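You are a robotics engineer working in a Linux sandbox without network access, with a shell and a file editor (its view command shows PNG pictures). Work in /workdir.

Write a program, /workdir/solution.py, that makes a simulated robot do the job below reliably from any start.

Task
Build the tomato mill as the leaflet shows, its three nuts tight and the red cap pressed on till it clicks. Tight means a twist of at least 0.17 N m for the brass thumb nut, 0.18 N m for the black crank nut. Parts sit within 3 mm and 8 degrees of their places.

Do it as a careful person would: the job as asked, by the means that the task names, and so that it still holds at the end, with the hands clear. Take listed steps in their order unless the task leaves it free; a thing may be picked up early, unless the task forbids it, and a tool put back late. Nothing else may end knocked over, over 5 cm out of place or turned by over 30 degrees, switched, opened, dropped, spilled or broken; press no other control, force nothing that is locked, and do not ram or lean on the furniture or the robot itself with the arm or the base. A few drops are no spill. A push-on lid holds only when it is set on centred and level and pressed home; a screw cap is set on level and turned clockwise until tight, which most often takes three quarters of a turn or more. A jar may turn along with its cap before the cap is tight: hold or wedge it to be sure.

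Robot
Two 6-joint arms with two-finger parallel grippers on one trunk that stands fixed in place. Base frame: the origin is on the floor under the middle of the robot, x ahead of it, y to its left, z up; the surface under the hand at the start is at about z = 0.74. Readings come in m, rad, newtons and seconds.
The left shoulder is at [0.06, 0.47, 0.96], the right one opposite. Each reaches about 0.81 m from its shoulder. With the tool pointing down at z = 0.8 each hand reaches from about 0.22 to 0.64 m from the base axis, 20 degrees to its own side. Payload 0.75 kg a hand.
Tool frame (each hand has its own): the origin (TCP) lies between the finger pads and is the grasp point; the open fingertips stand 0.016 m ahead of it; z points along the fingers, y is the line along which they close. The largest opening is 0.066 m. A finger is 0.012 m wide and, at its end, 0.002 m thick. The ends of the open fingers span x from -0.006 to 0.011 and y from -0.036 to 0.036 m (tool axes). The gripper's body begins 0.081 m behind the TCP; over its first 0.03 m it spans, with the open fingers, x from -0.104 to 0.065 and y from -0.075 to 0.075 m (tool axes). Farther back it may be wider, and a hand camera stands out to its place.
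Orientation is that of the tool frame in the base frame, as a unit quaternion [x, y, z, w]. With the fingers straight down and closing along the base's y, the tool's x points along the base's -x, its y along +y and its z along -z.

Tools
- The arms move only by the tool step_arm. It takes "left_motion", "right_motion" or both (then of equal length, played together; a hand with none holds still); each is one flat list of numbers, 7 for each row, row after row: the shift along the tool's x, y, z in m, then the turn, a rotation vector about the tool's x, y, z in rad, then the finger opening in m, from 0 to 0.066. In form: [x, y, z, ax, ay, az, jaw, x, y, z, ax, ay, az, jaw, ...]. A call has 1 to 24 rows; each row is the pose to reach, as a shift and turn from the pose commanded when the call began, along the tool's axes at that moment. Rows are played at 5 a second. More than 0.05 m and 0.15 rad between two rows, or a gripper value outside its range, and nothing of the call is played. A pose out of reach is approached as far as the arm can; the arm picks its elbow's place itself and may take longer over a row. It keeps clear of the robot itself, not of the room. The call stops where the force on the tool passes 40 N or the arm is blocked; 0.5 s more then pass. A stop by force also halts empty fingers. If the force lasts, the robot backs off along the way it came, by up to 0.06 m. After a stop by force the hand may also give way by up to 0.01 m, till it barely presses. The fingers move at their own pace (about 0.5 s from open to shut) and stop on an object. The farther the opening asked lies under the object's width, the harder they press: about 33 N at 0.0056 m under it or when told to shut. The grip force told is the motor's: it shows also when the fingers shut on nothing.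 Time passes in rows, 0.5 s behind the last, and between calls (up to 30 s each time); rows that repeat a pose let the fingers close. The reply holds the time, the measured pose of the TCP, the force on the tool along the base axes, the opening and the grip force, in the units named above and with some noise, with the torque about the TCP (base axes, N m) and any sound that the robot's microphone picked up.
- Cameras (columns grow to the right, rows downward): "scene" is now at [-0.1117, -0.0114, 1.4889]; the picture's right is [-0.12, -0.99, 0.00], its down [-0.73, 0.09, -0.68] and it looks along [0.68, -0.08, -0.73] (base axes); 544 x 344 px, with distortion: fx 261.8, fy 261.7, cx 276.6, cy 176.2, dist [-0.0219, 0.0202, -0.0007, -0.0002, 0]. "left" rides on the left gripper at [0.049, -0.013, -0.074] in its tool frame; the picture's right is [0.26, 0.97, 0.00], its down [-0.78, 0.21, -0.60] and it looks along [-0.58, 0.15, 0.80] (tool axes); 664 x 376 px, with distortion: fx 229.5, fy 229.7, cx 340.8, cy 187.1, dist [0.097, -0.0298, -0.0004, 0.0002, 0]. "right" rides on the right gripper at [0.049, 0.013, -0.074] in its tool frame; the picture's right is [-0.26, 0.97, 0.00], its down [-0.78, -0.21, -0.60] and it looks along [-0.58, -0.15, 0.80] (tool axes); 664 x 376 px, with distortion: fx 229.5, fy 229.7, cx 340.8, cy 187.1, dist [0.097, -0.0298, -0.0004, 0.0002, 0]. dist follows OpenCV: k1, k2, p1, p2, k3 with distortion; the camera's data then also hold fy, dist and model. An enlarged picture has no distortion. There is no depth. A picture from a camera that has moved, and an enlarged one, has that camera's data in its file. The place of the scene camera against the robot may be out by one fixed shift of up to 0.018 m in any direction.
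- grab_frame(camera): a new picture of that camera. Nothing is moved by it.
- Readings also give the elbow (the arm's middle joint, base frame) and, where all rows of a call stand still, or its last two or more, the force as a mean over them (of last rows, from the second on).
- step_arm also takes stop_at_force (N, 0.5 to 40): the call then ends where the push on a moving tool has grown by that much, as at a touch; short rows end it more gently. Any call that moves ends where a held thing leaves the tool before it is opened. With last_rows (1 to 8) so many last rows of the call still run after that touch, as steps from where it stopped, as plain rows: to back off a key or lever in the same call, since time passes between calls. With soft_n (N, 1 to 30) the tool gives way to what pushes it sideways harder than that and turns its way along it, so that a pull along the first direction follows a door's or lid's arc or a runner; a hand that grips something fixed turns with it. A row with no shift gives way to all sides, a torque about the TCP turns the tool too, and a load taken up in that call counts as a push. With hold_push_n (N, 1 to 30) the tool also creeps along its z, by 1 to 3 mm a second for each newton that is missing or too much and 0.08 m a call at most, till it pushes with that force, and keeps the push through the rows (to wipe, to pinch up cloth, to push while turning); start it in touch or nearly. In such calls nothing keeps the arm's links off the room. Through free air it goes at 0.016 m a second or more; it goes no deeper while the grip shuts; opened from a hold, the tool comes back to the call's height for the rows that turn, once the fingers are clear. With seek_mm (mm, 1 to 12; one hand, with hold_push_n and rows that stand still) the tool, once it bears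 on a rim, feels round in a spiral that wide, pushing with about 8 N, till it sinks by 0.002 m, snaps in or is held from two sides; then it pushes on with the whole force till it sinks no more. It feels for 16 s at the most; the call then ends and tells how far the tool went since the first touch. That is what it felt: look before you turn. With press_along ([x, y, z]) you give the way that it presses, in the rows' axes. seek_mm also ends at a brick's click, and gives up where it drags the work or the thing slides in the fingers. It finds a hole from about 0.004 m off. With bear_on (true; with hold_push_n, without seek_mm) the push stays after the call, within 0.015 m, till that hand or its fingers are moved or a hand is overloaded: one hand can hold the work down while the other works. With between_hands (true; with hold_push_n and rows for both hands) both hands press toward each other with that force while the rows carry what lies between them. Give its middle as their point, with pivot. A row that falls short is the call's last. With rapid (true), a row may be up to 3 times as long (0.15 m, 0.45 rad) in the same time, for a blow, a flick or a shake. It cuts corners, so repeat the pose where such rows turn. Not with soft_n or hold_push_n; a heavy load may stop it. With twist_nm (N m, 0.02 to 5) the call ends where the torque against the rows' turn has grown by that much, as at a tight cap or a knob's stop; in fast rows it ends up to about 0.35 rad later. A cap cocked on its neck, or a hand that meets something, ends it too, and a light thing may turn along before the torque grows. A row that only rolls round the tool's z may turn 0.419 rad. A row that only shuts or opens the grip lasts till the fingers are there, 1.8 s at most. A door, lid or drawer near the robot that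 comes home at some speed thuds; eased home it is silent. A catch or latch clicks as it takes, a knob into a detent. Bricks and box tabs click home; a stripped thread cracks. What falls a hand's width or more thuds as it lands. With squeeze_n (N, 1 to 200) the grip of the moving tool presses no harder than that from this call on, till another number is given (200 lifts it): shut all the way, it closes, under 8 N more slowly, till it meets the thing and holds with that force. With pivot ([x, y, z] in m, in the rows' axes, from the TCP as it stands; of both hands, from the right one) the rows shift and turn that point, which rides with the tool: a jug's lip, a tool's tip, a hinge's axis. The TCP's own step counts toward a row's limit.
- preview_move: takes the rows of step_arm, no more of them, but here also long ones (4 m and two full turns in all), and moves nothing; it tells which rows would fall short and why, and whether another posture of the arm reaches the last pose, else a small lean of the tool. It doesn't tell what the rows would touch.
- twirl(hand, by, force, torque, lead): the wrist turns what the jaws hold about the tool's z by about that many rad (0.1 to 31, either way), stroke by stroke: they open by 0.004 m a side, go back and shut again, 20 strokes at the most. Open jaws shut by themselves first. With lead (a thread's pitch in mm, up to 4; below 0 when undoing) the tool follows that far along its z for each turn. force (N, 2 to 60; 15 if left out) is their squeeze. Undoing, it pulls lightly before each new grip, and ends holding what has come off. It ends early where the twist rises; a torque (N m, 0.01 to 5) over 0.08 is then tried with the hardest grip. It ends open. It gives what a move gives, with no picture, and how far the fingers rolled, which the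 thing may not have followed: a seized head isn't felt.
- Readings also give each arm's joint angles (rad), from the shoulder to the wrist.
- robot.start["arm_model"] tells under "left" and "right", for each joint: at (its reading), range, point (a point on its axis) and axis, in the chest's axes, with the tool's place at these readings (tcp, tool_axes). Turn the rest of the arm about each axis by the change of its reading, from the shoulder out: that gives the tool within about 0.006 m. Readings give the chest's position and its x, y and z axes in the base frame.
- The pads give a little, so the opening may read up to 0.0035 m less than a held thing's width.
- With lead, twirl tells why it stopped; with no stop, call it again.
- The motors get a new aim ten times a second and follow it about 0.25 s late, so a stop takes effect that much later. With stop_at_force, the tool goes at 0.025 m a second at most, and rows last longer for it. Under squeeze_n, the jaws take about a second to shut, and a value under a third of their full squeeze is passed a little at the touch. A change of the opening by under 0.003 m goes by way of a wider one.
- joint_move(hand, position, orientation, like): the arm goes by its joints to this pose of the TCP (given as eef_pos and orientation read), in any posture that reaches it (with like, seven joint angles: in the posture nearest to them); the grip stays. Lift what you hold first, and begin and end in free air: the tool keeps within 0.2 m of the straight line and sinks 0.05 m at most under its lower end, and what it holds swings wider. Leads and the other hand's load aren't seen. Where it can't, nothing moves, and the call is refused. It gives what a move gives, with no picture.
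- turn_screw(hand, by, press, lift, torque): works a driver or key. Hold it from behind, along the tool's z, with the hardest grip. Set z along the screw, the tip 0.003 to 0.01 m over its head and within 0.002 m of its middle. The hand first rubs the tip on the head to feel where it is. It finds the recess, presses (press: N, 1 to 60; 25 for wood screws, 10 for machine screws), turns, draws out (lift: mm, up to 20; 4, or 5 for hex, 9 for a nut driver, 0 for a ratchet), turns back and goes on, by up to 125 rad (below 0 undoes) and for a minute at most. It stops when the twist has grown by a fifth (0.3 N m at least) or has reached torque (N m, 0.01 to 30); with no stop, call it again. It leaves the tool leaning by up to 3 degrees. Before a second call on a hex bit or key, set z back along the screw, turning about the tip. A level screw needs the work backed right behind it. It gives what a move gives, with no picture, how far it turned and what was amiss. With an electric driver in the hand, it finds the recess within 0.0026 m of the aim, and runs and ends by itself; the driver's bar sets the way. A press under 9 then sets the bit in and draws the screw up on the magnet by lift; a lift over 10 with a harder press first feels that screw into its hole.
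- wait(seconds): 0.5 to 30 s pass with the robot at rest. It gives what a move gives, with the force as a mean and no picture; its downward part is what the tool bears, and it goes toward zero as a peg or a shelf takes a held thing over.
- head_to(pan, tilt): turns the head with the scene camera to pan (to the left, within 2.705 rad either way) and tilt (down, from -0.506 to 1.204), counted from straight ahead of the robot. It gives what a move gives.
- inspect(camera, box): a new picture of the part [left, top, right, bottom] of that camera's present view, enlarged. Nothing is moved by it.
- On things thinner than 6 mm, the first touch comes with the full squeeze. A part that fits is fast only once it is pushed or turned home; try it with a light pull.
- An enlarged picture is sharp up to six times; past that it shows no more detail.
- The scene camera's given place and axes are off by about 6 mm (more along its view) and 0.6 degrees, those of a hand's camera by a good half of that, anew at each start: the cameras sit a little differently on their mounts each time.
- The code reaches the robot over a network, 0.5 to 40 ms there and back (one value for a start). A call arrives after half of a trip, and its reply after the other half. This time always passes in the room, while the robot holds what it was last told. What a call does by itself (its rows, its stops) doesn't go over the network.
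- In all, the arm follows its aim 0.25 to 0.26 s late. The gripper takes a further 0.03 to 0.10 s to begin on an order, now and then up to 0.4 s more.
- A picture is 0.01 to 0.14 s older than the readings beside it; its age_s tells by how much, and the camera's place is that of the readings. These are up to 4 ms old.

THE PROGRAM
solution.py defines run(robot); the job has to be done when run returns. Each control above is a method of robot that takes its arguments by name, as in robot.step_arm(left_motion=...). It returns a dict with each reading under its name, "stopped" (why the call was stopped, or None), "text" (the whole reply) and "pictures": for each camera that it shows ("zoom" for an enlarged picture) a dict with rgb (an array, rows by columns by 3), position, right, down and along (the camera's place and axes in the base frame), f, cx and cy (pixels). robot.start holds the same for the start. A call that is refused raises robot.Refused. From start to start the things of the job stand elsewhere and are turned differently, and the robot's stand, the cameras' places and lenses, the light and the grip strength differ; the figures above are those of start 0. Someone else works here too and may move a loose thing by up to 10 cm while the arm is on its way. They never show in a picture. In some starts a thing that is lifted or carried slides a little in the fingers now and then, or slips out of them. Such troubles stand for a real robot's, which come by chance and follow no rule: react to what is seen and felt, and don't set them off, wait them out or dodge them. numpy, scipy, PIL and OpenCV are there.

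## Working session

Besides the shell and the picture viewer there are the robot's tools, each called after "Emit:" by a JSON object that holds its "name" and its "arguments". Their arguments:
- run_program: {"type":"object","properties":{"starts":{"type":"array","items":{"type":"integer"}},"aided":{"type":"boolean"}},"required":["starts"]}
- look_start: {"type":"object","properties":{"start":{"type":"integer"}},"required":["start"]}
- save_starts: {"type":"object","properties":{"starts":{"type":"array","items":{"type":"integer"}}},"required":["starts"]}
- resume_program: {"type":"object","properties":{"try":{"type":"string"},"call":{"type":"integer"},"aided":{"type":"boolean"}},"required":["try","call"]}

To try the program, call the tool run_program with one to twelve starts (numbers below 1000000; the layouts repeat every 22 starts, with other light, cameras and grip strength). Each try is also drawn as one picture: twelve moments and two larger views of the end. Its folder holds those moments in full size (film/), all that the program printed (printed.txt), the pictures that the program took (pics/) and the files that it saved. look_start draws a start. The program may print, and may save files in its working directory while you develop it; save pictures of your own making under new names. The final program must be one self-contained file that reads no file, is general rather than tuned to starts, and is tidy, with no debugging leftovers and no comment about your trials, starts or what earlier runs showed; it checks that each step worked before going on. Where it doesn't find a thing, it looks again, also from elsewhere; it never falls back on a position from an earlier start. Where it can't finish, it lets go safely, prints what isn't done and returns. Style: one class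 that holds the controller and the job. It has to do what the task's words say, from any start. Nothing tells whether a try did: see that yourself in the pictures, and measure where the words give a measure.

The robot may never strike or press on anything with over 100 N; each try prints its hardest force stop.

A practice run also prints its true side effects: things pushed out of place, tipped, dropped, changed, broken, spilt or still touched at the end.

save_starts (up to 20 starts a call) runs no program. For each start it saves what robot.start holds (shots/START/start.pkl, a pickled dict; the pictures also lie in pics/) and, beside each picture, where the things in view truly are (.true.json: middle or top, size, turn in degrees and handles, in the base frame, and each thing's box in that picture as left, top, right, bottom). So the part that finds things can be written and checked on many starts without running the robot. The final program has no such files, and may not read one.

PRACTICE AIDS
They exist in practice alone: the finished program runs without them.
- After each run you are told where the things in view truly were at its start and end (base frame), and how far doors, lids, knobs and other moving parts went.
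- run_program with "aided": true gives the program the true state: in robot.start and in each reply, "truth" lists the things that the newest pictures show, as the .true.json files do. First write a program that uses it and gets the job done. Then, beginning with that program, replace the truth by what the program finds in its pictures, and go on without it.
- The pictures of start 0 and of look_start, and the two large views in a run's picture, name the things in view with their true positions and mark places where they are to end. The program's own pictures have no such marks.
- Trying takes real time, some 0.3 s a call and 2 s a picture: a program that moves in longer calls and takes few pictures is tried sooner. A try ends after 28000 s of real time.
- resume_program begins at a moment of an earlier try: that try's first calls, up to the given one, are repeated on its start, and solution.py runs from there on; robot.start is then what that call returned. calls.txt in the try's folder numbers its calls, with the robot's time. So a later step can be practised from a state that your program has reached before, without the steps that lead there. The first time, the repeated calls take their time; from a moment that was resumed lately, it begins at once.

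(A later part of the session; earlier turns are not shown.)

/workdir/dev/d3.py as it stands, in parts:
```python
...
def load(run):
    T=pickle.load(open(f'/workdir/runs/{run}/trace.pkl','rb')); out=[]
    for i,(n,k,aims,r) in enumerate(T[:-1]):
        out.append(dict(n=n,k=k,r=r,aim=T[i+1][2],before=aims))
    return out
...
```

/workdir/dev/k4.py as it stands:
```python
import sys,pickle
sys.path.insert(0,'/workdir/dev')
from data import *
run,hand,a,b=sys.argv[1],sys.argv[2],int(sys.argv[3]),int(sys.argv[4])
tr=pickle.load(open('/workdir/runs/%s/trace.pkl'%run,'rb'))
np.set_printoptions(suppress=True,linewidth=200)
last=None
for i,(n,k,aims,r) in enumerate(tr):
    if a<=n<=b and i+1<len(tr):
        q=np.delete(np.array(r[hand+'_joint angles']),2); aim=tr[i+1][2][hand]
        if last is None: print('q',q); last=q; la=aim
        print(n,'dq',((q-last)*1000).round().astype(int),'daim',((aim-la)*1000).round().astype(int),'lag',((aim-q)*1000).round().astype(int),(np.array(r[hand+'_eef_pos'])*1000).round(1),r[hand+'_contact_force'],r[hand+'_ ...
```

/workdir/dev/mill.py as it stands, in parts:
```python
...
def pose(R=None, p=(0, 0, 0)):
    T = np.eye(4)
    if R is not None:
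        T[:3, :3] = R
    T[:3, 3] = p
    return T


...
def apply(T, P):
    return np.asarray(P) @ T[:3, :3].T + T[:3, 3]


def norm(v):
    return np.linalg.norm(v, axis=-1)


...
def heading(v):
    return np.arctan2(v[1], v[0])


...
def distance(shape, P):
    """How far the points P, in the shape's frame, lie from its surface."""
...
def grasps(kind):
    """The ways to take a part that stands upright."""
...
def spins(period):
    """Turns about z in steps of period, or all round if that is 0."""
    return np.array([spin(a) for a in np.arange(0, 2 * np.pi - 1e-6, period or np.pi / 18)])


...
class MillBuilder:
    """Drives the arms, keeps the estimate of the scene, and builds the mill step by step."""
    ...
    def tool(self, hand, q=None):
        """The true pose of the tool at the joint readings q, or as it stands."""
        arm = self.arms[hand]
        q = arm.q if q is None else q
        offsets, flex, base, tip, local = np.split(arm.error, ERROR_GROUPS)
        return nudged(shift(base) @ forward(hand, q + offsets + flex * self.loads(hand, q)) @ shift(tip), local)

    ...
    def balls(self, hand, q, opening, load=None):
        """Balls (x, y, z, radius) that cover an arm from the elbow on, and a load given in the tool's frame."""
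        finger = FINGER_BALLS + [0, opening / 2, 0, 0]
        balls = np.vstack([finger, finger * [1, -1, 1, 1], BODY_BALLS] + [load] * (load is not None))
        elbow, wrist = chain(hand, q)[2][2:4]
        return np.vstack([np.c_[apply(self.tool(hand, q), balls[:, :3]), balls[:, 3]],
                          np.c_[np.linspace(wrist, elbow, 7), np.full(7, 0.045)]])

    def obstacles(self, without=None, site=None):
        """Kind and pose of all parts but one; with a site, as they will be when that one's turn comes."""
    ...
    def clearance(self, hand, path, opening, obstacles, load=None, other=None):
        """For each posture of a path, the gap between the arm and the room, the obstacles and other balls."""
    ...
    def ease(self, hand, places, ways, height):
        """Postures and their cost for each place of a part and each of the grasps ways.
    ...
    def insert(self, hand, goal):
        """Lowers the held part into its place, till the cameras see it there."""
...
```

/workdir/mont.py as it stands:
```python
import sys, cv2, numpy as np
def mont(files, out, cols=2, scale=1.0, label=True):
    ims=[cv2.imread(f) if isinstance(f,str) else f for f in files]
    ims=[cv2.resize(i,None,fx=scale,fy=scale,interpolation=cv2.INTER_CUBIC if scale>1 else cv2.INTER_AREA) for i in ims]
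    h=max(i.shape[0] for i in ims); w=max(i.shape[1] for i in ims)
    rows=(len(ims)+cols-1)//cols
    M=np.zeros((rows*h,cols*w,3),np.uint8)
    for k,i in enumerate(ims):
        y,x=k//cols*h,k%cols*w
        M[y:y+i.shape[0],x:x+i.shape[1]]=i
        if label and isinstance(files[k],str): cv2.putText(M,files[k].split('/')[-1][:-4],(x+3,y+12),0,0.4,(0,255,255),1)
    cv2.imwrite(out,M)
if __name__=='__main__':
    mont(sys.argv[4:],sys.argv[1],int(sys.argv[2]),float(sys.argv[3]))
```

```bash
cd /workdir; python mont.py v/a.jpg 2 0.8 runs/028_start22/ov/0275_left.jpg runs/028_start22/ov/0276_right.jpg runs/028_start22/ov/0304_left.jpg runs/028_start22/ov/0305_right.jpg runs/028_start28/ov/0354_left.jpg runs/028_start28/ov/0355_right.jpg; W=220 ./lg 028_start22 232 258
```

```text
249  sink off [ 1. -1.9 13.8] tilt 0.6 yaw -30.0 F [ 0.2 2.2 -1.6] w 3.6 :: v-0.7,1.2,12.5|-1 v-0.3,-0.3,12.6|-2 v-0.2,0.6,10.4|-1 v0.1,0.1,10.3|0 v-0.4,1.6,7.6|-1 0.3,-0.5,7.7|-2 v0.1,-0.2,6.0|-1 v0.0,-0.7,5.5|0 -0.2,-0
250  see l bowl*1 0.83/223 1.3 3.3 0.2 -0 -1.8 3.2; stand 0.84/118 0.8 -1.2 -0.4 -0.1 0.1 -0.1
251  see r stand 0.78/496 -1.3 2.3 0.1 0.2 -0 0.3; bowl*1 0.92/174
251  seen off [0.6 2.5 3.9] tilt 2.5 yaw -27.5 F [ 1.4 -7.8 6.2] w 3.6
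255  see l bowl*0 0.83/218 ; stand 0.77/288 0.4 1.1 -0.9 0 0.2 0
256  see r stand 0.77/512 -1.1 1.5 -0.1 0.1 -0.1 0.1; bowl*1 0.95/178 -0.2 0.2 0.2 -0.4 0.8 0.2
256  seen off [-0.4 -0.1 11.2] tilt 0.7 yaw -29.9 F [ 0.9 -2.9 -4.8] w 3.6
256  settle 0 [-0.4 -0.1 -0.8 0.2 0.7 0.1]
```

View /workdir/v/a.jpg

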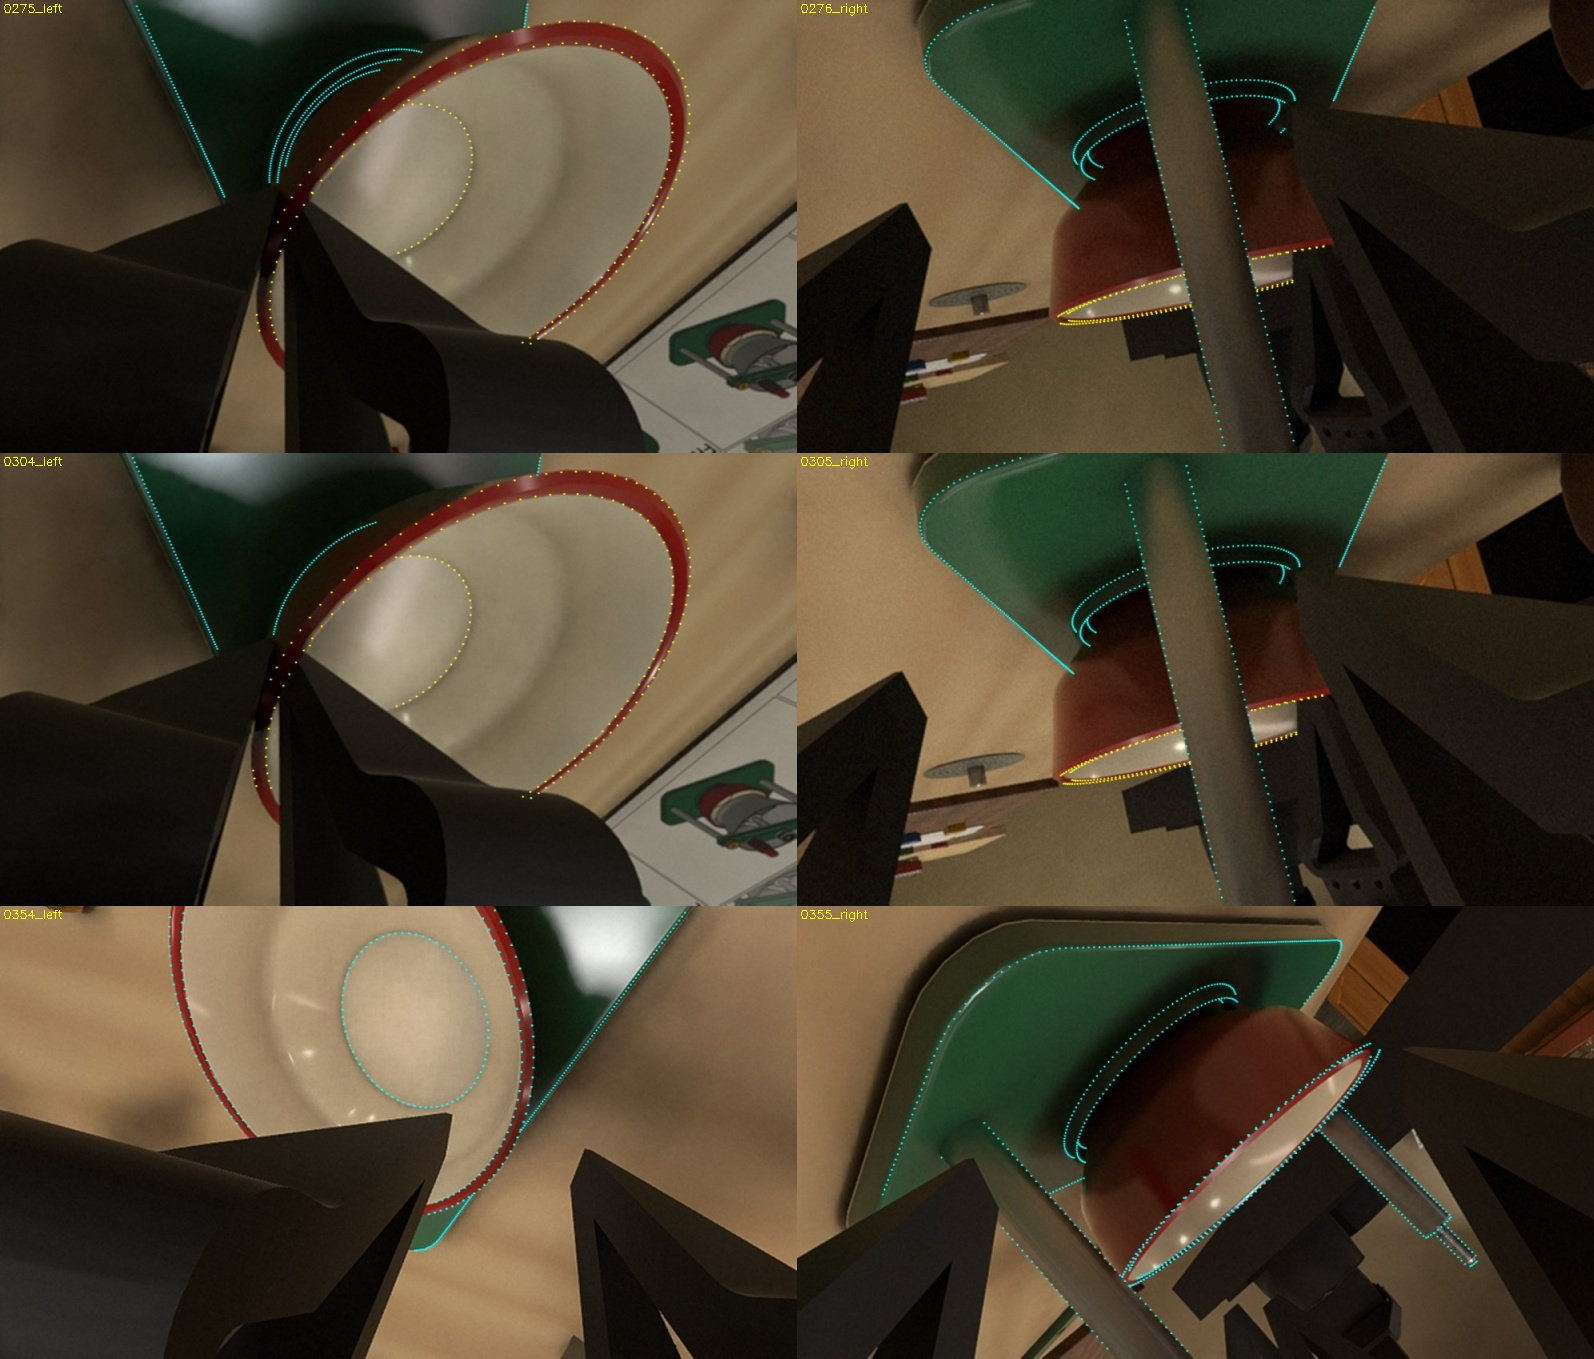

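```bash
cd /workdir; W=220 ./lg 028_start22 205 232 | grep -v "sink"; python dev/k4.py 028_start22 left 250 262 | cut -c1-170; python - <<'E'
import sys; sys.path.insert(0,'/workdir/dev')
from wrap import *
d,extra=pickle.load(open(glob.glob('/workdir/runs/028_start22/ck_*_fetch_bowl.pkl')[0],'rb'))
m=MillBuilder.__new__(MillBuilder); vars(m).update(d)
tr={n:r for n,k,a,r in pickle.load(open('/workdir/runs/028_start22/trace.pkl','rb'))}
for n in (249,258,274,279,303):
    if n in tr:
        q=np.delete(np.array(tr[n]['left_joint angles']),2); b=m.balls('left',q,0.004); S=m.parts['stand']
        g=distance(S.shape,apply(inv(S.pose),b[:,:3]))-b[:,3]; i=g.argmin(); print(n,q,g[i]*1000,apply(inv(m.tool('left',q)),b[i,:3])*1000,tr[n]['left_contact_force'])
        qr=np.delete(np.array(tr[n]['right_joint angles']),2); b2=m.balls('right',qr,OPEN); print('  other',(norm(b[:,None,:3]-b2[:,:3])-b[:,3:]-b2[:,3]).min(), distance(DECK,b[:,:3]).min())
E
```

```text
205  see l bowl 0.83/288
205  settle 1 [-0.3 0.1 0.1 0.5 -0.4 -0.2]
206  settle 0 [ 0.6 -0.7 0.1 -0.1 -0.2 0.2]
209  see l bowl*1 0.83/217 -0.1 -2.7 2 0.3 -2.3 -1.5
209  -> T(0.2 left G(tilt 0.00))
209  approach left [-0. 0. 0.]
217  see r stand 0.90/470 1.2 -0.7 0.9 0.2 0 0.3
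218  see l bowl*0 0.83/219 ; stand 0.69/465
219  see r stand 0.85/543 0.2 -1 0.2 0.1 0.1 0.2; bowl*0 0.95/43
219  seen off [-0.5 -2.4 49.9] tilt 0.2 yaw -29.6 F [-3. 6.6 -1.6] w 3.6
219  -> .
219  insert left .
221  GROUP stand [ 3.3 -3.5 0. 0. 0. -0.6]
221  see l bowl*0 0.84/217 ; stand 0.78/143 0.4 -0.3 -1.6 -0.2 0.1 -0
222  see r stand 0.75/534 -2.2 2.6 0.2 0.1 -0.1 0.5; bowl*1 0.96/173 -2.3 -2.1 0.6 -0.6 0.9 -1.7
222  seen off [-4.4 0.8 11.6] tilt 0.8 yaw -31.3 F [-0.8 3. 0.1] w 3.6
224  settle 2 [-0.2 0. -0.1 -0.2 0.2 -0. ]
q [ 1.21  1.01  0.81 -0.36  1.24 -0.22]
252 dq [0 0 0 0 0 0] daim [0 0 0 0 0 0] lag [  0 -31 -12  -5   0  -5] [333.3 -63.9 808.2] [3.6, -10.0, -2.6] 0.0036
253 dq [ 0 -1  1  0 -1 -4] daim [0 0 0 0 0 0] lag [  0 -30 -13  -5   1  -1] [333.3 -63.8 808.3] [0.1, -1.4, -3.4] 0.0036
254 dq [-18  -4 -33  51  36 -82] daim [-21 -27 -28  52  28 -82] lag [ -3 -53  -8  -4  -7  -1] [335.  -63.2 817.2] [0.9, -2.9, -4.8] 0.0036
257 dq [ 0 -2 -5  0 11 -3] daim [ 0  4  0 -3  4 -3] lag [ -3 -47  -3  -7 -14  -1] [335.3 -62.5 819.4] [-1.6, 2.9, -3.6] 0.0036
258 dq [  0   0   9  -2 -12   7] daim [ 0  4  0  3  4 -2] lag [ -3 -43 -12  -2   2 -10] [335.7 -62.9 818. ] [3.9, -10.7, -3.7] 0.0036
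259 dq [ 0 -1 -2  5  3 -7] daim [ 0  2  0  0 -6 -1] lag [ -3 -39 -10  -7  -7  -4] [334.8 -62.8 818.2] [0.9, -1.8, -3.8] 0.0036
260 dq [  0   0   3  -3 -10   2] daim [ 0  2  0 -2  0  0] lag [ -3 -37 -13  -6   4  -5] [335.5 -63.7 817.6] [1.7, -5.0, -3.0] 0.0036
261 dq [ 0  0 -1  0 10  0] daim [ 0  2  0 -1  0  1] lag [ -3 -34 -12  -6  -7  -4] [335.4 -61.9 818.1] [-2.4, 3.6, -4.0] 0.0036
262 dq [ 0  0 -4  2  2 -6] daim [ 0  2  0  2 -2 -1] lag [ -3 -32  -8  -6 -10   0] [335.3 -62.8 819.2] [-2.4, 6.1, -2.6] 0.0036
249 [ 1.21  1.01  0.8  -0.36  1.24 -0.22] 15.040356424302223 [ 46.  16. -90.] [1.4, -7.8, 6.2]
  other 0.12754464872212393 0.08072919116566396
258 [ 1.19  1.    0.78 -0.31  1.28 -0.3 ] 11.81955133529098 [ 46.  16. -90.] [3.9, -10.7, -3.7]
  other 0.1214668470659421 0.08619961307824436
274 [ 1.19  1.01  0.78 -0.31  1.27 -0.31] 11.792983183519887 [ 46.  16. -90.] [2.6, -5.1, -1.8]
  other 0.1196100955667889 0.08646704867527016
279 [ 1.19  0.99  0.81 -0.32  1.25 -0.28] 11.665983824155735 [ 46.  16. -90.] [5.0, -10.1, -4.4]
  other 0.1233388359907909 0.08370459633816235
303 [ 1.2   1.01  0.81 -0.34  1.24 -0.27] 13.409572256282733 [ 46.  16. -90.] [-0.4, -0.6, 4.5]
  other 0.1254204260996172 0.08137741817594557
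```

```bash
cd /workdir; for s in 23 28 34 22 38 27; do echo == $s; W=200 ./lg 028_start$s | grep "SITS\|GROUP" | sed 's/SITS //; s/ off//; s/ tilt/ t/; s/ yaw/ y/' | tr '\n' ';' ; echo; done
```

```text
== 23
280  bowl [ 1.5 -0. 1.3] t 0.8 y -20.4;378  hopper [ 0.6 -0.4 0.4] t 0.1 y -0.4;423  sieve [ 0.6 0.3 -0.1] t 0.2 y 30.2;483  rotor [ 0.3 -0.9 0.1] t 0.3 y -1.1;543  bridge [ 0.2 -0.8 0.6] t 0.8 y 0.5;565  GROUP rotor [0. 0. 0. 0. 0. 1.5];637  first brass nut [-0.7 1.2 -0.1] t 0.6 y -0.8;760  second brass nut [-0.2 0. 0.9] t 0.9 y 11.5;823  crank [-0.8 0.2 0.7] t 2.9 y -0.6;959  GROUP stand [-6.8 1.9 0. 0. 0. 1.2];960  GROUP stand [ 5.2 -2.4 0. 0. 0. -1. ];960  black nut [-2.5 0.9 -0.5] t 1.6 y -39.0;1057  grip [ 0.1 0. -0.4] t 2.1 y -20.1;1119  GROUP stand [-1. 4.9 0. 0. 0. 0.1];1120  cap [-0.4 -0.2 -0.3] t 3.0 y 30.6;1135  GROUP rotor [0. 0. 0. 0. 0. 8.9];
== 28
355  NOT bowl [ 0.5 -3.9 1. ] t 1.0 y -30.2;419  bowl [0.6 0.4 0.2] t 0.1 y -39.4;573  hopper [-1.2 0.1 0.4] t 0.3 y 6.7;629  sieve [ 0.1 0.4 -0.1] t 0.2 y -9.6;695  rotor [ 0.6 -0.8 -0.3] t 0.4 y -1.8;761  bridge [ 0.4 -0.8 0.7] t 0.5 y -0.4;811  GROUP stand [ 1.2 -5.6 0. 0. 0. 0.9];866  first brass nut [0.4 1.4 0.3] t 0.5 y 4.2;965  second brass nut [-0.9 -0.8 -0.7] t 0.6 y -34.5;1025  crank [0.7 0.5 1.7] t 2.9 y 0.2;1142  black nut [-0.2 0.5 -0.3] t 3.2 y 28.7;1205  grip [-0.3 -0.5 0.1] t 0.9 y 40.8;1267  cap [-0.1 -0.4 -0.8] t 2.6 y 32.4;1284  GROUP rotor [0. 0. 0. 0. 0. 6.4];
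== 34
191  GROUP stand [ 2.4 -5. 0. 0. 0. 0.7];192  GROUP stand [-1. 7.4 0. 0. 0. -0.1];220  bowl [ 0.8 -0.4 1.4] t 0.1 y 20.3;301  hopper [-0.2 -0.3 0.7] t 0.2 y -0.4;358  sieve [ 0. -0.2 -0.1] t 0.2 y -40.7;426  rotor [ 0.9 -0.7 0.9] t 0.7 y -0.4;
== 22
221  GROUP stand [ 3.3 -3.5 0. 0. 0. -0.6];408  bowl [-0.7 0.4 1.1] t 0.5 y -43.1;474  hopper [-1. 0.9 0.8] t 0.5 y 1.5;529  sieve [ 0.2 -0.6 -0.1] t 0.2 y 28.8;625  rotor [ 0.3 -0.5 -0.4] t 0.9 y 0.2;701  bridge [-0.2 1. 0.6] t 0.1 y -0.3;809  first brass nut [-0.6 1.3 -0.1] t 0.4 y -4.7;902  second brass nut [-0.7 0. 0.4] t 1.9 y 23.9;963  crank [0.4 0.1 0.3] t 2.3 y 0.5;988  GROUP stand [ 2. 4.3 0. 0. 0. -0.2];1118  GROUP rotor [ 0. 0. 0. 0. 0. -10.2];1119  black nut [-1. 1.6 0.5] t 0.7 y 16.5;1201  grip [-0.2 -0.1 -0.1] t 2.5 y 30.8;1261  cap [-0.6 -0. -0.2] t 3.3 y -39.3;1275  GROUP rotor [ 0. 0. 0. 0. 0. 12.3];
== 38
242  bowl [ 0.6 -0.5 1.5] t 0.4 y 39.7;340  hopper [0.3 0.1 0.6] t 0.3 y 1.0;390  sieve [-0.6 0.5 0.6] t 0.7 y -10.6;445  rotor [ 0.4 -0.2 -1.2] t 1.6 y -0.2;504  bridge [ 0.1 -0. 0.4] t 0.4 y 0.6;606  first brass nut [-0.6 0. 0.1] t 0.5 y -31.5;631  GROUP stand [-1.2 -3.2 0. 0. 0. -2. ];701  second brass nut [-0.4 1.1 0.3] t 0.1 y 39.7;769  NOT crank [-1.6 1.2 12.3] t 4.4 y 1.3;
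== 27
278  bowl [ 1.1 -1. 1. ] t 0.0 y 29.3;342  hopper [-0.7 0.4 0.6] t 0.2 y -1.8;395  sieve [-0.3 0.5 0.6] t 1.6 y -10.0;452  rotor [-0.4 0.1 -0.7] t 0.0 y -0.3;513  bridge [-1. 0.7 0.5] t 1.0 y 0.2;562  GROUP stand [-7. -2.1 0. 0. 0. -0.6];610  first brass nut [0.2 0.3 1. ] t 1.1 y -10.6;633  GROUP rotor [ 0. 0. 0. 0. 0. -3.9];638  GROUP stand [-2. -6.1 0. 0. 0. 0.2];659  GROUP stand [ 1.3 -5.1 0. 0. 0. 1.3];707  GROUP stand [-2.2 -8.1 0. 0. 0. -1. ];707  NOT second brass nut [-0.5 3.5 0.5] t 0.9 y 17.7;736  second brass nut [-0.8 0.9 0.5] t 0.2 y 18.6;793  crank [-0.5 0.2 0.8] t 2.4 y 0.0;939  black nut [-0.6 -0.9 -0.7] t 0.2 y 21.1;1003  GROUP rotor [0. 0. 0. 0. 0. 3.4];1009  grip [-0.4 -0.8 -0.1] t 1.2 y -10.8;1062  cap [-0.2 -0.4 -0.9] t 2.4 y -19.9;
```

```bash
cd /workdir; W=330 ./lg 028_start38 715 790 | grep -v settle; ls runs/028_start38/ov | awk '$1>"0755" && $1<"0790"' | tr '\n' ' '
```

```text
715  see r crank*0 0.92/322
715  -> T(0.5 right G(tilt 0.15))
715  approach right [ 0. -0. 0.]
723  see l bowl 0.96/46 1 0.3 -1.1 0 -0.1 0; hopper 0.94/379 ; rotor 0.66/61 -1.5 -1.4 -1 -0.1 0.1 0.2; bridge 0.94/286 1.7 1.9 1.1 -0 0 0.3; brass 0.77/39 -2 -2.5 -0.6 -0 0 0.1; brass 0.91/64 -2.5 -2.6 -1.9 0.1 -0.1 -0
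724  see r crank*0 0.93/323 ; hopper 1.00/150 0.2 0.3 -1.1 -0.1 -0.2 -0; sieve 0.93/28 ; rotor 0.83/30
725  see l hopper 0.99/126 ; rotor 0.71/17 ; bridge 0.94/154 1 1.1 0.8 -0 0 -0; brass 0.92/66 -6.1 -6.7 -2.5 0.1 -0 0; crank*0 0.93/123 1.5 1 0.6 0.1 0.2 0
725  seen off [-1.7 -0.5 47.2] tilt 0.5 yaw 0.4 F [-1.9 -3.7 -0.3] w 19.1
725  -> .
725  insert right .
727  see r crank*0 0.89/325 ; hopper 0.95/168 ; sieve 0.85/27 ; rotor 0.79/33 ; bridge 1.00/49
728  see l hopper 0.97/271 ; rotor 0.84/64 -1 -0.9 -0.6 -0 -0.1 0; bridge 0.96/270 0.6 0.8 0.3 0 0 0; crank*0 0.92/177 1.6 1.7 0.4 0.2 0.1 0.1
728  seen off [ 0.8 0.1 26. ] tilt 0.1 yaw -0.1 F [-1.3 -3.2 -0.3] w 19.1
761  sink off [ 0.6 1. 27. ] tilt 0.4 yaw 0.1 F [3.7 6.7 0. ] w 19.1 :: v-0.2,-0.8,26.2|-1 v0.4,0.0,26.4|-2 v0.7,0.7,26.8|-0 v-0.7,-0.1,26.6|-1 v0.5,0.3,26.9|-0 v-0.9,-0.6,26.4|-1 v0.3,0.2,26.4|-0 v-0.0,0.5,24.0|0 v-0.7,-1.1,21.6|-2 0.7,-0.2,22.3|0 0.5,0.7,22.2|0 -0.4,-0.1,21.6|1 v-0.1,-0.4,21.3|-0 v-0.3,-0.5,19.7|-1 v-0.2,0.0,1
762  see r crank*0 0.88/320 ; hopper 0.87/209 ; sieve 1.00/23 -0.4 -0.6 0.9 -0.1 -0 0; rotor 0.80/45 ; bridge 1.00/18
763  see l hopper 0.97/405 ; rotor 0.79/28 ; bridge 1.00/192 ; brass 0.86/22 -0.8 -1.2 -0.5 0 0 0.1; crank*0 0.90/202 1.3 1.3 0.4 0.3 -0.1 0.1
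763  seen off [0.3 0.9 0.4] tilt 0.9 yaw -0.3 F [0. 1. 0.7] w 19.1
768  see l hopper 0.94/414 ; rotor 0.86/29 ; bridge 0.99/307 0.9 0.9 0.7 0.2 0.2 -0.1; brass 0.83/35 -1.6 -1.7 -0.4 0 -0 0; crank 0.95/250 -0.4 0.4 -0.4 1.6 -1.6 0.2; crank*0 0.96/250 0.8 0.9 0.4 0.3 -0.3 0
769  see r hopper 0.96/255 -0 0.4 -1.4 0 -0 0; sieve 1.00/50 -0.5 -0.7 1.8 -0.1 -0 -0; rotor 0.82/98 0 0.5 -0.8 -0.1 -0 0.4; bridge 0.99/155 ; brass 0.90/40 2.9 2.5 -3.5 -0 0.1 -0; crank 0.66/264 -0.5 0.4 1.2 0.2 -0.1 0.9; crank*1 0.79/291 -2.1 -0.9 11.8 0.9 -2 1
769  NOT SITS crank off [-1.6 1.2 12.3] tilt 4.4 yaw 1.3
769  TROUBLE Trouble the crank does not sit in its place
769  back_off left
772  back_off right
775  mount crank
775  fetch crank
775  pick crank right G(tilt 0.15)
781  see r crank 0.73/313 -0.8 0.2 0.5 0.7 -0 0.3
783  see r hopper 0.91/176 1.1 0.2 -0.8 0 -0.1 -0; bridge 1.00/62 ; sieve 1.00/32 -0.6 -0.8 1.8 -0.1 -0.1 0; rotor 0.81/53 ; crank 0.74/241 -1.5 -0.9 2.1 0.1 0.2 -0.1; black 0.97/32 -0.3 1.6 -3.5 -0 0 0.1; brass 0.86/37 2.1 1.7 -1.9 -0 0 -0; grip 0.95/37 0.9 -1.7 -2.2 -0 0 -0.2
785  see r crank 0.76/425 -0 -0.2 -2.7 0.1 0.3 0.1
789  TROUBLE Astray the crank is not between the fingers
789  back_off left
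789  back_off right
0762_right.jpg 0763_left.jpg 0768_left.jpg 0769_right.jpg 0781_right.jpg 0782_right.jpg 0784_right.jpg 
```

```bash
cd /workdir; ls runs/028_start27/ov | awk '($1>"0555" && $1<"0566")||($1>"0630" && $1<"0640")||($1>"0700" && $1<"0708")' | tr '\n' ' '; python mont.py v/a.jpg 2 0.8 runs/028_start38/ov/0768_left.jpg runs/028_start38/ov/0769_right.jpg runs/028_start27/ov/0562_*.jpg runs/028_start27/ov/0638_*.jpg runs/028_start27/ov/0706_*.jpg runs/028_start27/ov/0707_*.jpg; W=250 ./lg 028_start27 550 570;  W=250 ./lg 028_start27 700 707
```

```text
0561_right.jpg 0562_left.jpg 0564_right.jpg 0565_left.jpg 0633_right.jpg 0634_left.jpg 0635_right.jpg 0637_left.jpg 0638_right.jpg 0706_left.jpg 0707_right.jpg 560  sink off [ 0.8 0.6 18.3] tilt 0.2 yaw 19.5 F [-0.7 0.6 0.2] w 23.8 :: v0.4,0.3,18.2|1 v-0.2,-0.3,16.6|-0 v0.3,-0.0,15.2|-1 v-0.6,-0.5,14.0|-1 v0.4,-0.1,11.7|-0 v0.3,-0.6,10.3|-1 0.7,0.4,10.1|0 0.1,-0.3,10.1|-1 v0.2,-0.0,10.0|1 v0.6,0.4,9.9|3 0.5
561  see r brass*0 0.92/184 -0.3 -0 -0.4 0.9 -1 0; stand 1.00/86 1.2 -0.2 2.1 -0.1 0.3 0.1; bowl 0.71/62 0.4 -0.5 1 0.2 0.2 0.1; hopper 0.83/135 ; rotor 0.96/77 1.9 -1 1.9 0.1 0 -0; bridge 0.96/259
562  GROUP stand [-7. -2.1 0. 0. 0. -0.6]
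562  see l stand 0.87/45 3 0.3 -0.9 -0.1 -0 0.8; hopper 0.72/190 2.3 1.5 0.7 -0.3 -0 -0.6; NO bridge 0.97/302 -4.8 -1.4 2.4 -0.1 0.2 -0; brass*0 0.92/156 2.4 0.3 -0.1 -0.2 0.2 0
562  seen off [3.2 1. 6.3] tilt 0.1 yaw 19.8 F [1.4 1.6 9.5] w 23.8
562  start_nut right [-2.7 2.7]
563  roll 5.25 {'twist_nm': 0.15} twist 0.08 off [2.9 1.2 4.7] tilt 1.7 yaw -11.2 F [ 0.8 -1.7 5.9] w 23.8 []
564  see r brass*0 0.89/184 -0.5 -0.6 -0.6 0.4 -0.9 -0; stand 0.69/64 -0 -2.3 -0.2 -0.1 -0.1 -0.6; hopper 0.90/49 1.8 -0.3 -0.3 0.1 -0 -0.4; NO bridge 0.71/127 0.6 1.4 -0.6 -0.3 0.5 1.4
565  see l stand 0.88/40 1.2 1.4 -0.9 -0.1 -0 0.2; hopper 0.74/214 ; NO bridge 0.95/311 -4.8 -1.2 2.3 -0.2 0 0.3; brass*1 0.78/117 1.8 -2.2 -0.9 -2.4 -0.3 0.2
565  seen off [1.8 0.9 6. ] tilt 1.5 yaw -10.3 F [ 0.8 -1.7 5.9] w 23.8
568  screw first brass nut right [-2.7 2.7]
703  TIGHTEN 0.06|37.8|0.9 0.08|23.8|0.8 0.26|23.8|0.5 0.24|23.8|1.1 0.25|23.4|0.3 0.42|23.4|0.4
703  borne 0.36
706  see l stand 1.00/39 ; hopper 0.85/95 1.5 0.1 -1.2 -0.3 0.2 0.2; bridge 1.00/152 ; brass 0.77/155 0.1 0.6 -1.1 0.1 -0.2 -0; brass*0 0.77/155 0.1 0.4 -1.1 0.1 -0.1 -0
707  GROUP stand [-2.2 -8.1 0. 0. 0. -1. ]
707  see r stand 1.00/25 ; hopper 0.75/245 3.5 6 0.4 0 0.2 1.2; bridge 0.93/329 -1.2 -5.5 2 -0.3 0 -0; brass 0.79/149 1 7.7 -0.8 0.1 -0.7 0.1; brass*1 0.86/121 3.9 17.1 -4 0.9 -0.6 0
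707  NOT SITS second brass nut off [-0.5 3.5 0.5] tilt 0.9 yaw 17.7
707  TROUBLE Trouble the second brass nut does not sit in its place
707  back_off left
```

View /workdir/v/a.jpg

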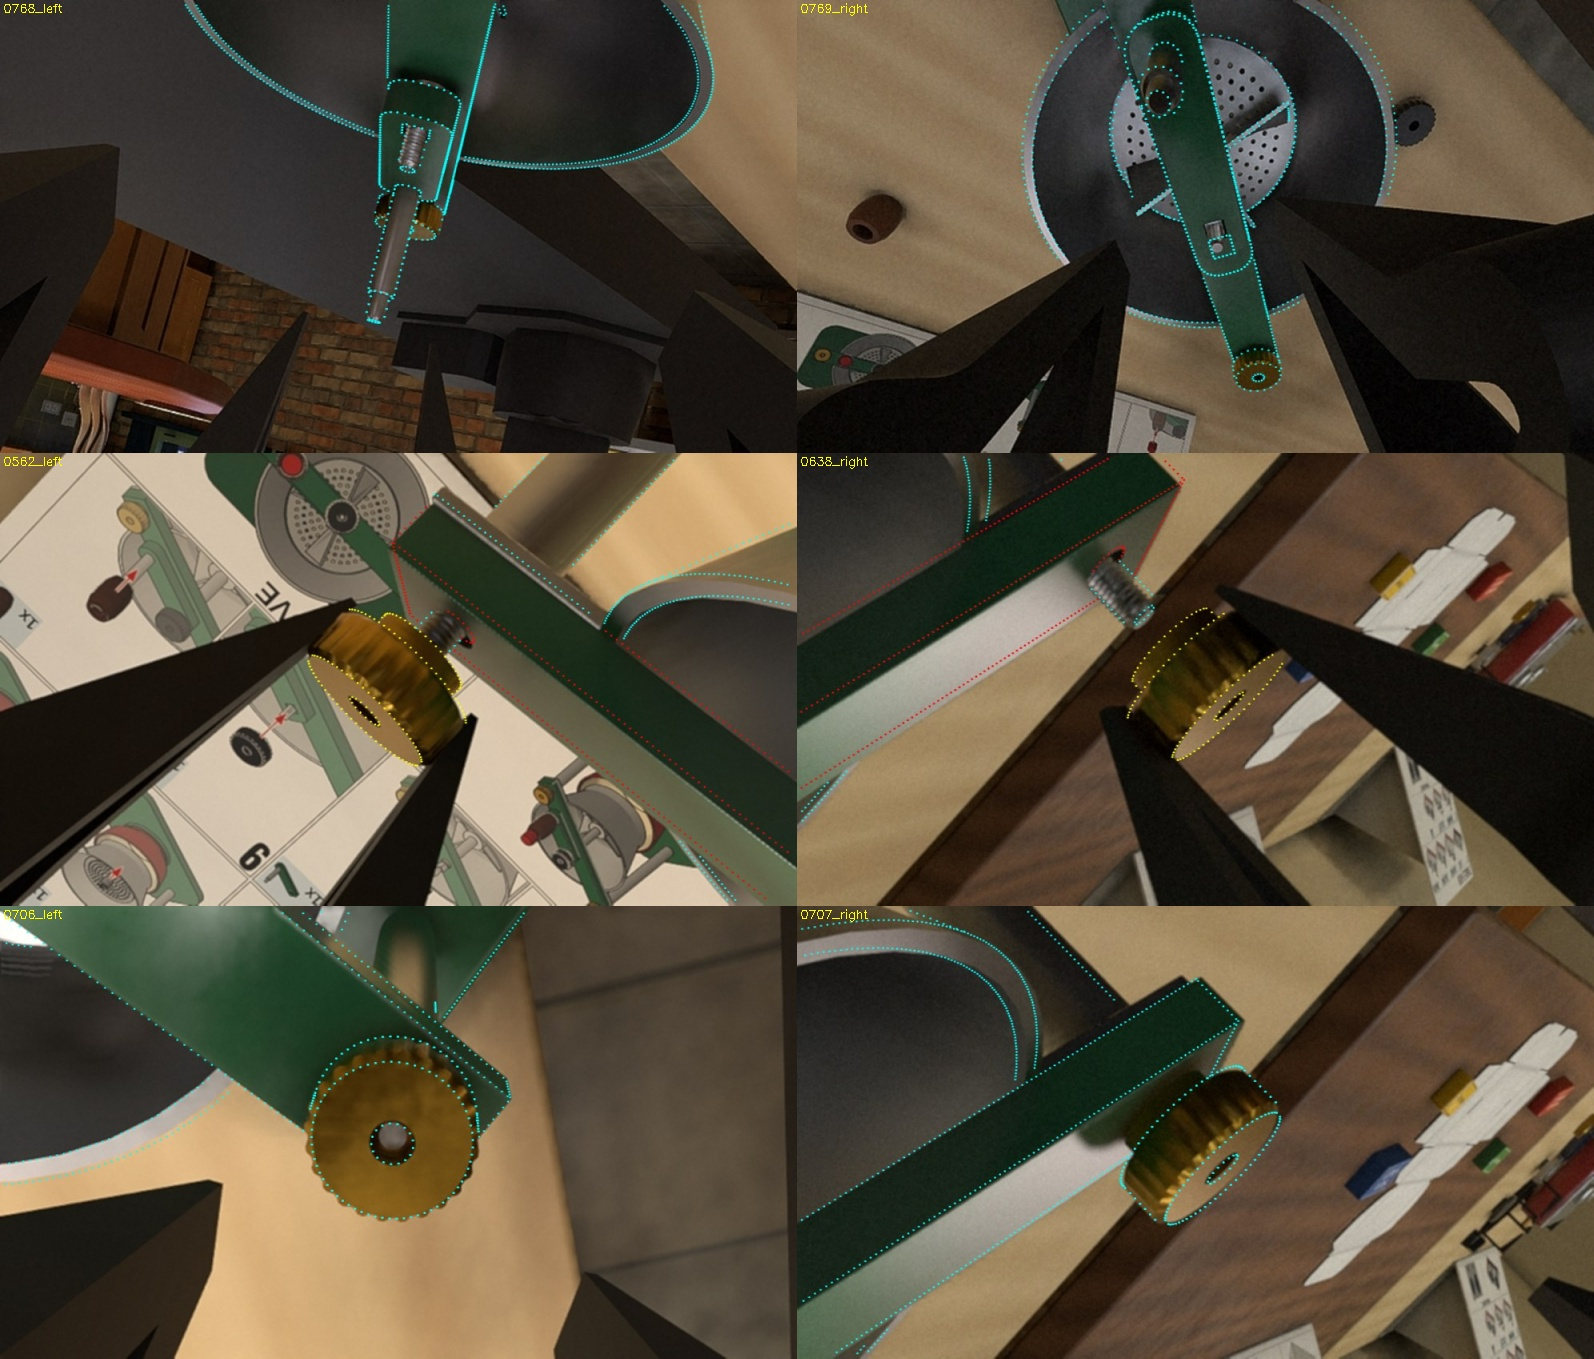

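```bash
cd /workdir; W=300 ./lg 028_start28 1268 1300 | grep -v "back_off"; echo; W=200 ./lg 028_start34 76 100;  W=200 ./lg 028_start34 427 526 | grep -v " see \|settle"; python - <<'E'
import sys; sys.path.insert(0,'/workdir/dev')
from wrap import *
for s in (23,28,22,38,27):
    out=[]
    for f in sorted(glob.glob('/workdir/runs/028_start%d/ck_*'%s)):
        if 'lay_out' in f or 'mount_bowl' in f or 'mount_bridge' in f or 'mount_cap' in f:
            d,extra=pickle.load(open(f,'rb')); T=d['parts']['stand'].pose; out.append('%s %.1f'%((T[:2,3]*1000).round(1),np.degrees(heading(T[:3,0]))))
    print(s,out)
E
```

```text
1273  see r grip 0.89/76 0.2 0.9 1.3 0 -0 -0
1275  see r hopper 0.92/182 0.6 -0.1 -1.3 0 -0.2 0.3; bridge 0.65/134 ; sieve 0.94/31 -0.4 -0.2 1.7 -0 -0 0; rotor 0.52/56 0.5 0.1 -0.9 0 -0 0.1; crank 0.90/58 ; black 0.88/52 0.7 0.1 -1.5 0 -0 0.1; brass 0.74/47 -0 0.4 -0.8 0 0 -0; brass 0.81/37 2.8 -0.6 -3 -0 0 -0.1; grip 0.77/31 ; cap 0.95/39
1277  see r grip 0.94/116 -0.4 0 0.9 -0 -0 -0
1277  settle 1 [-0.1 -0.6 -0.4 -0.2 -0. -0.1]
1281  settle 3 [-0.1 -0.6 1.3 -0.3 0. -0.1]
1283  settle 0 [0.8 1.2 0.6 0.2 0.1 0. ]
1284  GROUP rotor [0. 0. 0. 0. 0. 6.4]
1287  see r hopper 0.91/205 0.5 -0.1 -1.4 0 -0.1 0.2; sieve 0.94/36 -0.6 -0.2 2 -0 -0 0; rotor 0.67/51 0.6 0.5 -1.1 0.1 -0 -12.5; bridge 0.67/135 ; brass 0.79/47 ; brass 0.81/37 2.6 -0.5 -2.8 -0 0 -0.1; NO crank 0.41/63 ; black 0.88/49 0.6 0 -1.1 0 -0 -0.1; NO grip 0.23/31 ; NO cap 0.26/34 -0.6 -0.8
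1290  TROUBLE Astray the grip is not where it was
1290  see r NO grip 0.38/86 -1.2 -2.7 0.6 -0 -0 1.5
1293  regain grip

78  settle 2 [ 0.1 0.3 0.9 0.1 0. -0.2]
81  see r brass*1 0.85/158 1.7 1 -0.9 0.2 -0.5 0.2
81  put_down right [ 378. -225. 740.] 0.0429
82  ! stopped in row 8 (right hand): the held thing left the tool; the commanded pose is now the measured one []
82  TROUBLE Trouble the right arm was stopped: stopped in row 8 (right hand): the held thing left the tool; the commanded pose is now the measured one
82  back_off left
82  back_off right
84  sync [-0. -0. 15. 1. -6. 0.]
85  regain second brass nut
92  lay_out
92  move_aside bridge [370.7 -39.5 740. ]
92  -> False
92  move_aside black nut [370.7 -39.5 740. ]
92  pick black nut right G(tilt 0.00)
96  see r black*0 0.68/148 1.1 1.9 -0.3 0 0 0
98  see r stand 0.95/304 -1.2 -0.2 1.2 0 -0.2 -0; rotor 0.85/20 ; crank 0.93/104 ; black 0.85/59 0.4 0.1 -1.3 0 -0 0
100  see r black 0.69/219 1.1 0.8 -3 0 0.1 0
100  settle 1 [ 0.6 -0.4 0.8 0. -0.2 -0.4]
441  put_down right [ 578. -250. 740.] 0.0430
449  -> True
449  move_aside bridge [380.8 -46.2 740. ]
449  -> False
449  move_aside grip [380.8 -46.2 740. ]
449  pick grip right G(tilt 0.00)
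462  put_down right [ 578. -300. 740.] 0.0430
470  -> True
470  move_aside bridge [380.8 -46.2 740. ]
470  -> False
470  move_aside second brass nut [380.8 -46.2 740. ]
470  pick second brass nut right G(tilt 0.00)
474  TROUBLE Astray the second brass nut is not where it was
474  back_off left
474  back_off right
477  regain second brass nut
484  mount bridge
484  fetch bridge
484  move_aside bridge [380.9 -46.3 740. ]
484  -> False
484  move_aside second brass nut [380.9 -46.3 740. ]
484  pick second brass nut right G(tilt 0.45)
496  put_down right [ 478. -200. 740.] 0.0429
504  -> True
504  move_aside bridge [380.9 -46.3 740. ]
504  -> False
504  move_aside grip [380.9 -46.3 740. ]
504  pick grip right G(tilt 0.00)
516  put_down right [ 578. -350. 740.] 0.0430
524  -> True
524  move_aside bridge [380.9 -46.3 740. ]
524  -> False
524  TROUBLE Trouble there is no way to bring the bridge to the mill
524  back_off left
524  back_off right
23 ['[371.4 -44.8] 127.1', '[370.2 -44.8] 126.5', '[370.3 -45.9] 126.7', '[370.4 -45.2] 126.8']
28 ['[380.6 -81. ] 152.2', '[381.8 -80.9] 152.1', '[381.  -81.8] 152.2', '[380.8 -82.3] 152.6']
22 ['[396.1 -57.2] 119.9', '[397.9 -57.9] 120.5', '[398.4 -59.1] 120.7', '[397.3 -58.2] 120.6']
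38 ['[317.1  44.3] -132.8', '[317.4  44. ] -132.5', '[317.4  44.1] -132.6']
27 ['[334.6  13.5] -52.3', '[334.5  14. ] -52.2', '[335.3  13.8] -52.2', '[335.3  13. ] -52.5']
```

View /workdir/runs/028_start34/film.png

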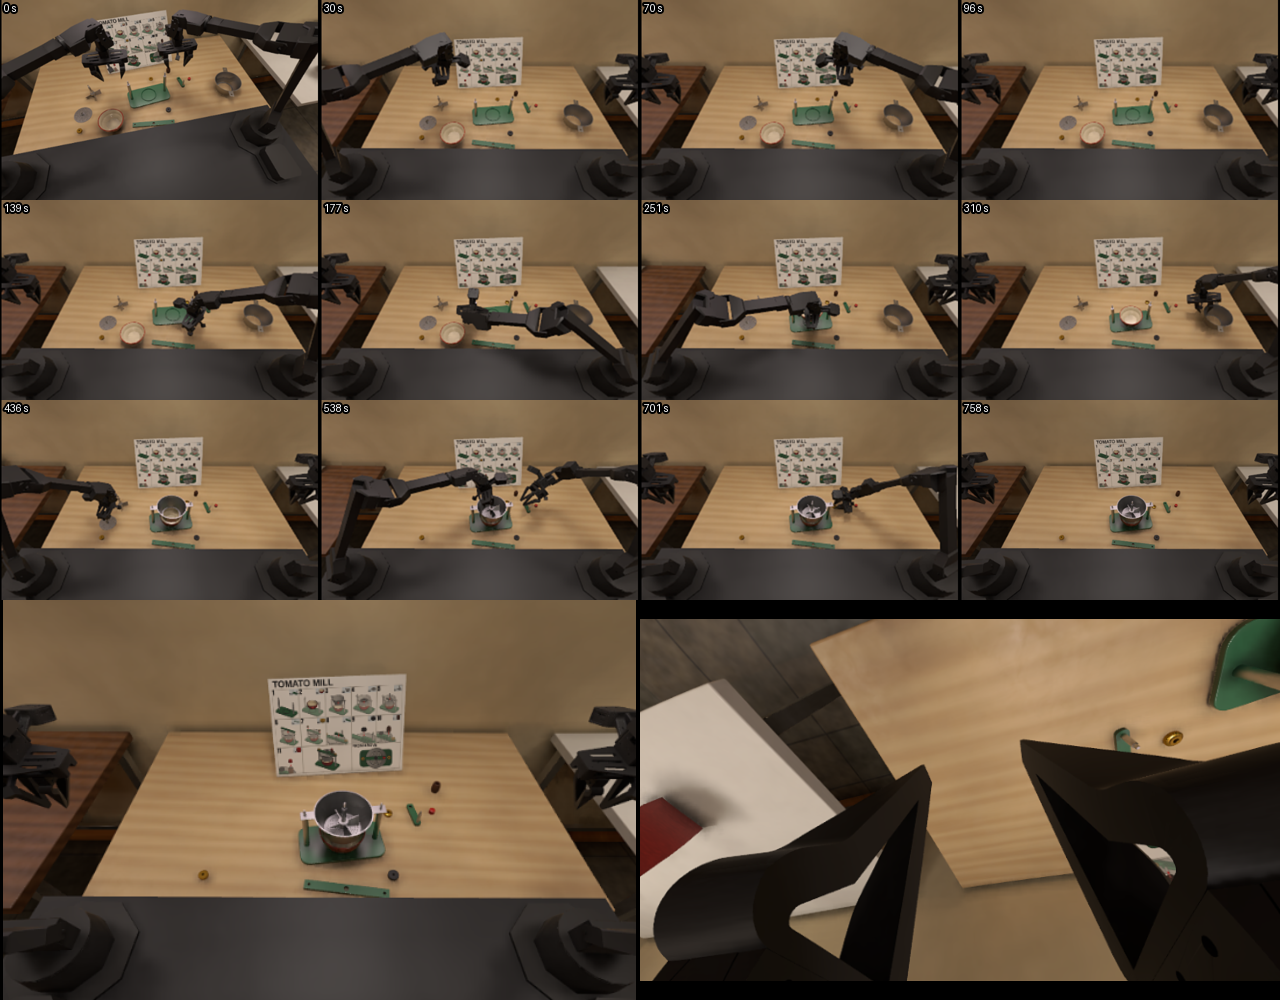

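```bash
cd /workdir; W=200 ./lg 028_start23 637 682 | grep -v "settle"; python - <<'E'
import sys; sys.path.insert(0,'/workdir/dev')
from wrap import *
for s,ns in ((23,(648,649,650)),(34,(80,81,82))):
    for n,k,a,r in pickle.load(open('/workdir/runs/028_start%d/trace.pkl'%s,'rb')):
        if n in ns: print(s,n,r['clock'],r['right_eef_pos'],r['right_opening'],r['right_grip_force'])
for run in ('027','028'):
  d,extra=pickle.load(open(glob.glob('/workdir/runs/%s_start34/ck_*_survey.pkl'%run)[0],'rb'))
  m=MillBuilder.__new__(MillBuilder); vars(m).update(d); g=m.parts['bridge']; ways=grasps('bridge'); print(g.pose[:3,3]*1000,m.parts['stand'].pose[:3,3]*1000)
  for hand in SIDE:
    places=g.pose@spins(np.pi); paths,costs=m.ease(hand,places,ways,LIFT); o=[]
    for k in (0,1):
      for i,w in enumerate(ways):
        if np.isfinite(costs[k,i]): o.append((round(m.clearance(hand,paths[k,i],w.opening,m.obstacles(g)).min()*1000,1),round(m.clearance(hand,paths[k,i],w.opening,[]).min()*1000,1),k,i,w.tilt,costs[k,i].round(1)))
    print(hand,[tuple(float(v) for v in x) for x in sorted(o)[::-1][:5]])
E
```

```text
637  see r stand 1.00/25 -0.8 -0.5 0.6 -0 -0 0.1; hopper 0.66/188 -0.9 -0.4 0.5 -0.2 0.1 -0; bridge 0.96/334 -1.8 -4.1 1.4 -0.2 0 -0.3; brass 0.82/145 2.2 10.3 -2.5 -0.5 -1.3 0.5; brass*0 0.84/146 2.5
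637  SITS first brass nut off [-0.7 1.2 -0.1] tilt 0.6 yaw -0.8
637  mount second brass nut
637  fetch second brass nut
637  pick second brass nut right G(tilt 0.00)
643  see r brass*0 0.84/133 0.5 0 -0.8 0.1 -0.1 0
645  see r crank 0.90/73 ; brass 0.79/52
647  see r brass 0.89/205
650  ! stopped in row 9 (right hand): the held thing left the tool; the commanded pose is now the measured one []
650  TROUBLE Trouble the right arm was stopped: stopped in row 9 (right hand): the held thing left the tool; the commanded pose is now the measured one
650  back_off left
650  back_off right
653  regain second brass nut
660  mount second brass nut
660  fetch second brass nut
660  pick second brass nut right G(tilt 0.00)
664  see r brass*0 0.83/134
666  see r crank 0.95/189 -0.5 0 1 0 -0.1 -0.2; brass 0.79/53 ; cap 1.00/14 1.1 -2.8 -1.9 -0 -0 -0
668  see r brass 0.86/205 0.5 -0.2 -0.8 -0 -0.1 0
673  see r brass*0 0.79/185 0.9 0.4 -0.4 -0.3 0.3 -0
673  -> T(0.1 right G(tilt 0.00))
673  approach right [0. 0. 0.]
676  sync [ 0. 6. -13. 0. 3. 0.]
682  see l stand 0.80/266 -1 2.1 -0.9 0.1 0.2 -0.1; bowl 0.94/90 1 0.1 -1.1 -0 -0 0.1; hopper 0.93/162 1.7 0.2 -1.3 0.2 -0.1 0.1; rotor 0.84/74 ; bridge 0.97/104 -0.8 -0.4 -0.1 0.2 -0 -0.1
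23 648 923.3 [0.5729, -0.2529, 0.7579] 0.0428 0.0
23 649 924.2 [0.5735, -0.2529, 0.7575] 0.0234 32.8
23 650 926.4 [0.573, -0.2534, 0.7959] 0.0 26.2
34 80 121.8 [0.5389, -0.0947, 0.8017] 0.0234 32.7
34 82 124.7 [0.5046, -0.1178, 0.9293] 0.0 26.0
[241.3  -54.25 740.03] [420.73 -59.24 739.92]
left [(2.9, 2.9, 1.0, 1.0, 0.15, 0.0), (2.6, 2.6, 0.0, 34.0, 0.15, 0.8), (2.5, 2.5, 0.0, 43.0, -0.2, 0.3), (2.5, 2.5, 0.0, 33.0, 0.0, 0.6), (2.0, 2.0, 1.0, 0.0, 0.0, 0.0)]
right [(5.4, 5.4, 1.0, 11.0, 0.0, 7.2), (5.4, 5.4, 0.0, 33.0, 0.0, 0.0), (5.4, 5.4, 0.0, 22.0, 0.0, 0.0), (5.4, 5.4, 0.0, 11.0, 0.0, 0.0), (4.6, 4.6, 0.0, 12.0, 0.15, 0.0)]
[ 675.31 -145.11  739.89] [420.73 -59.43 739.95]
left []
right []
```

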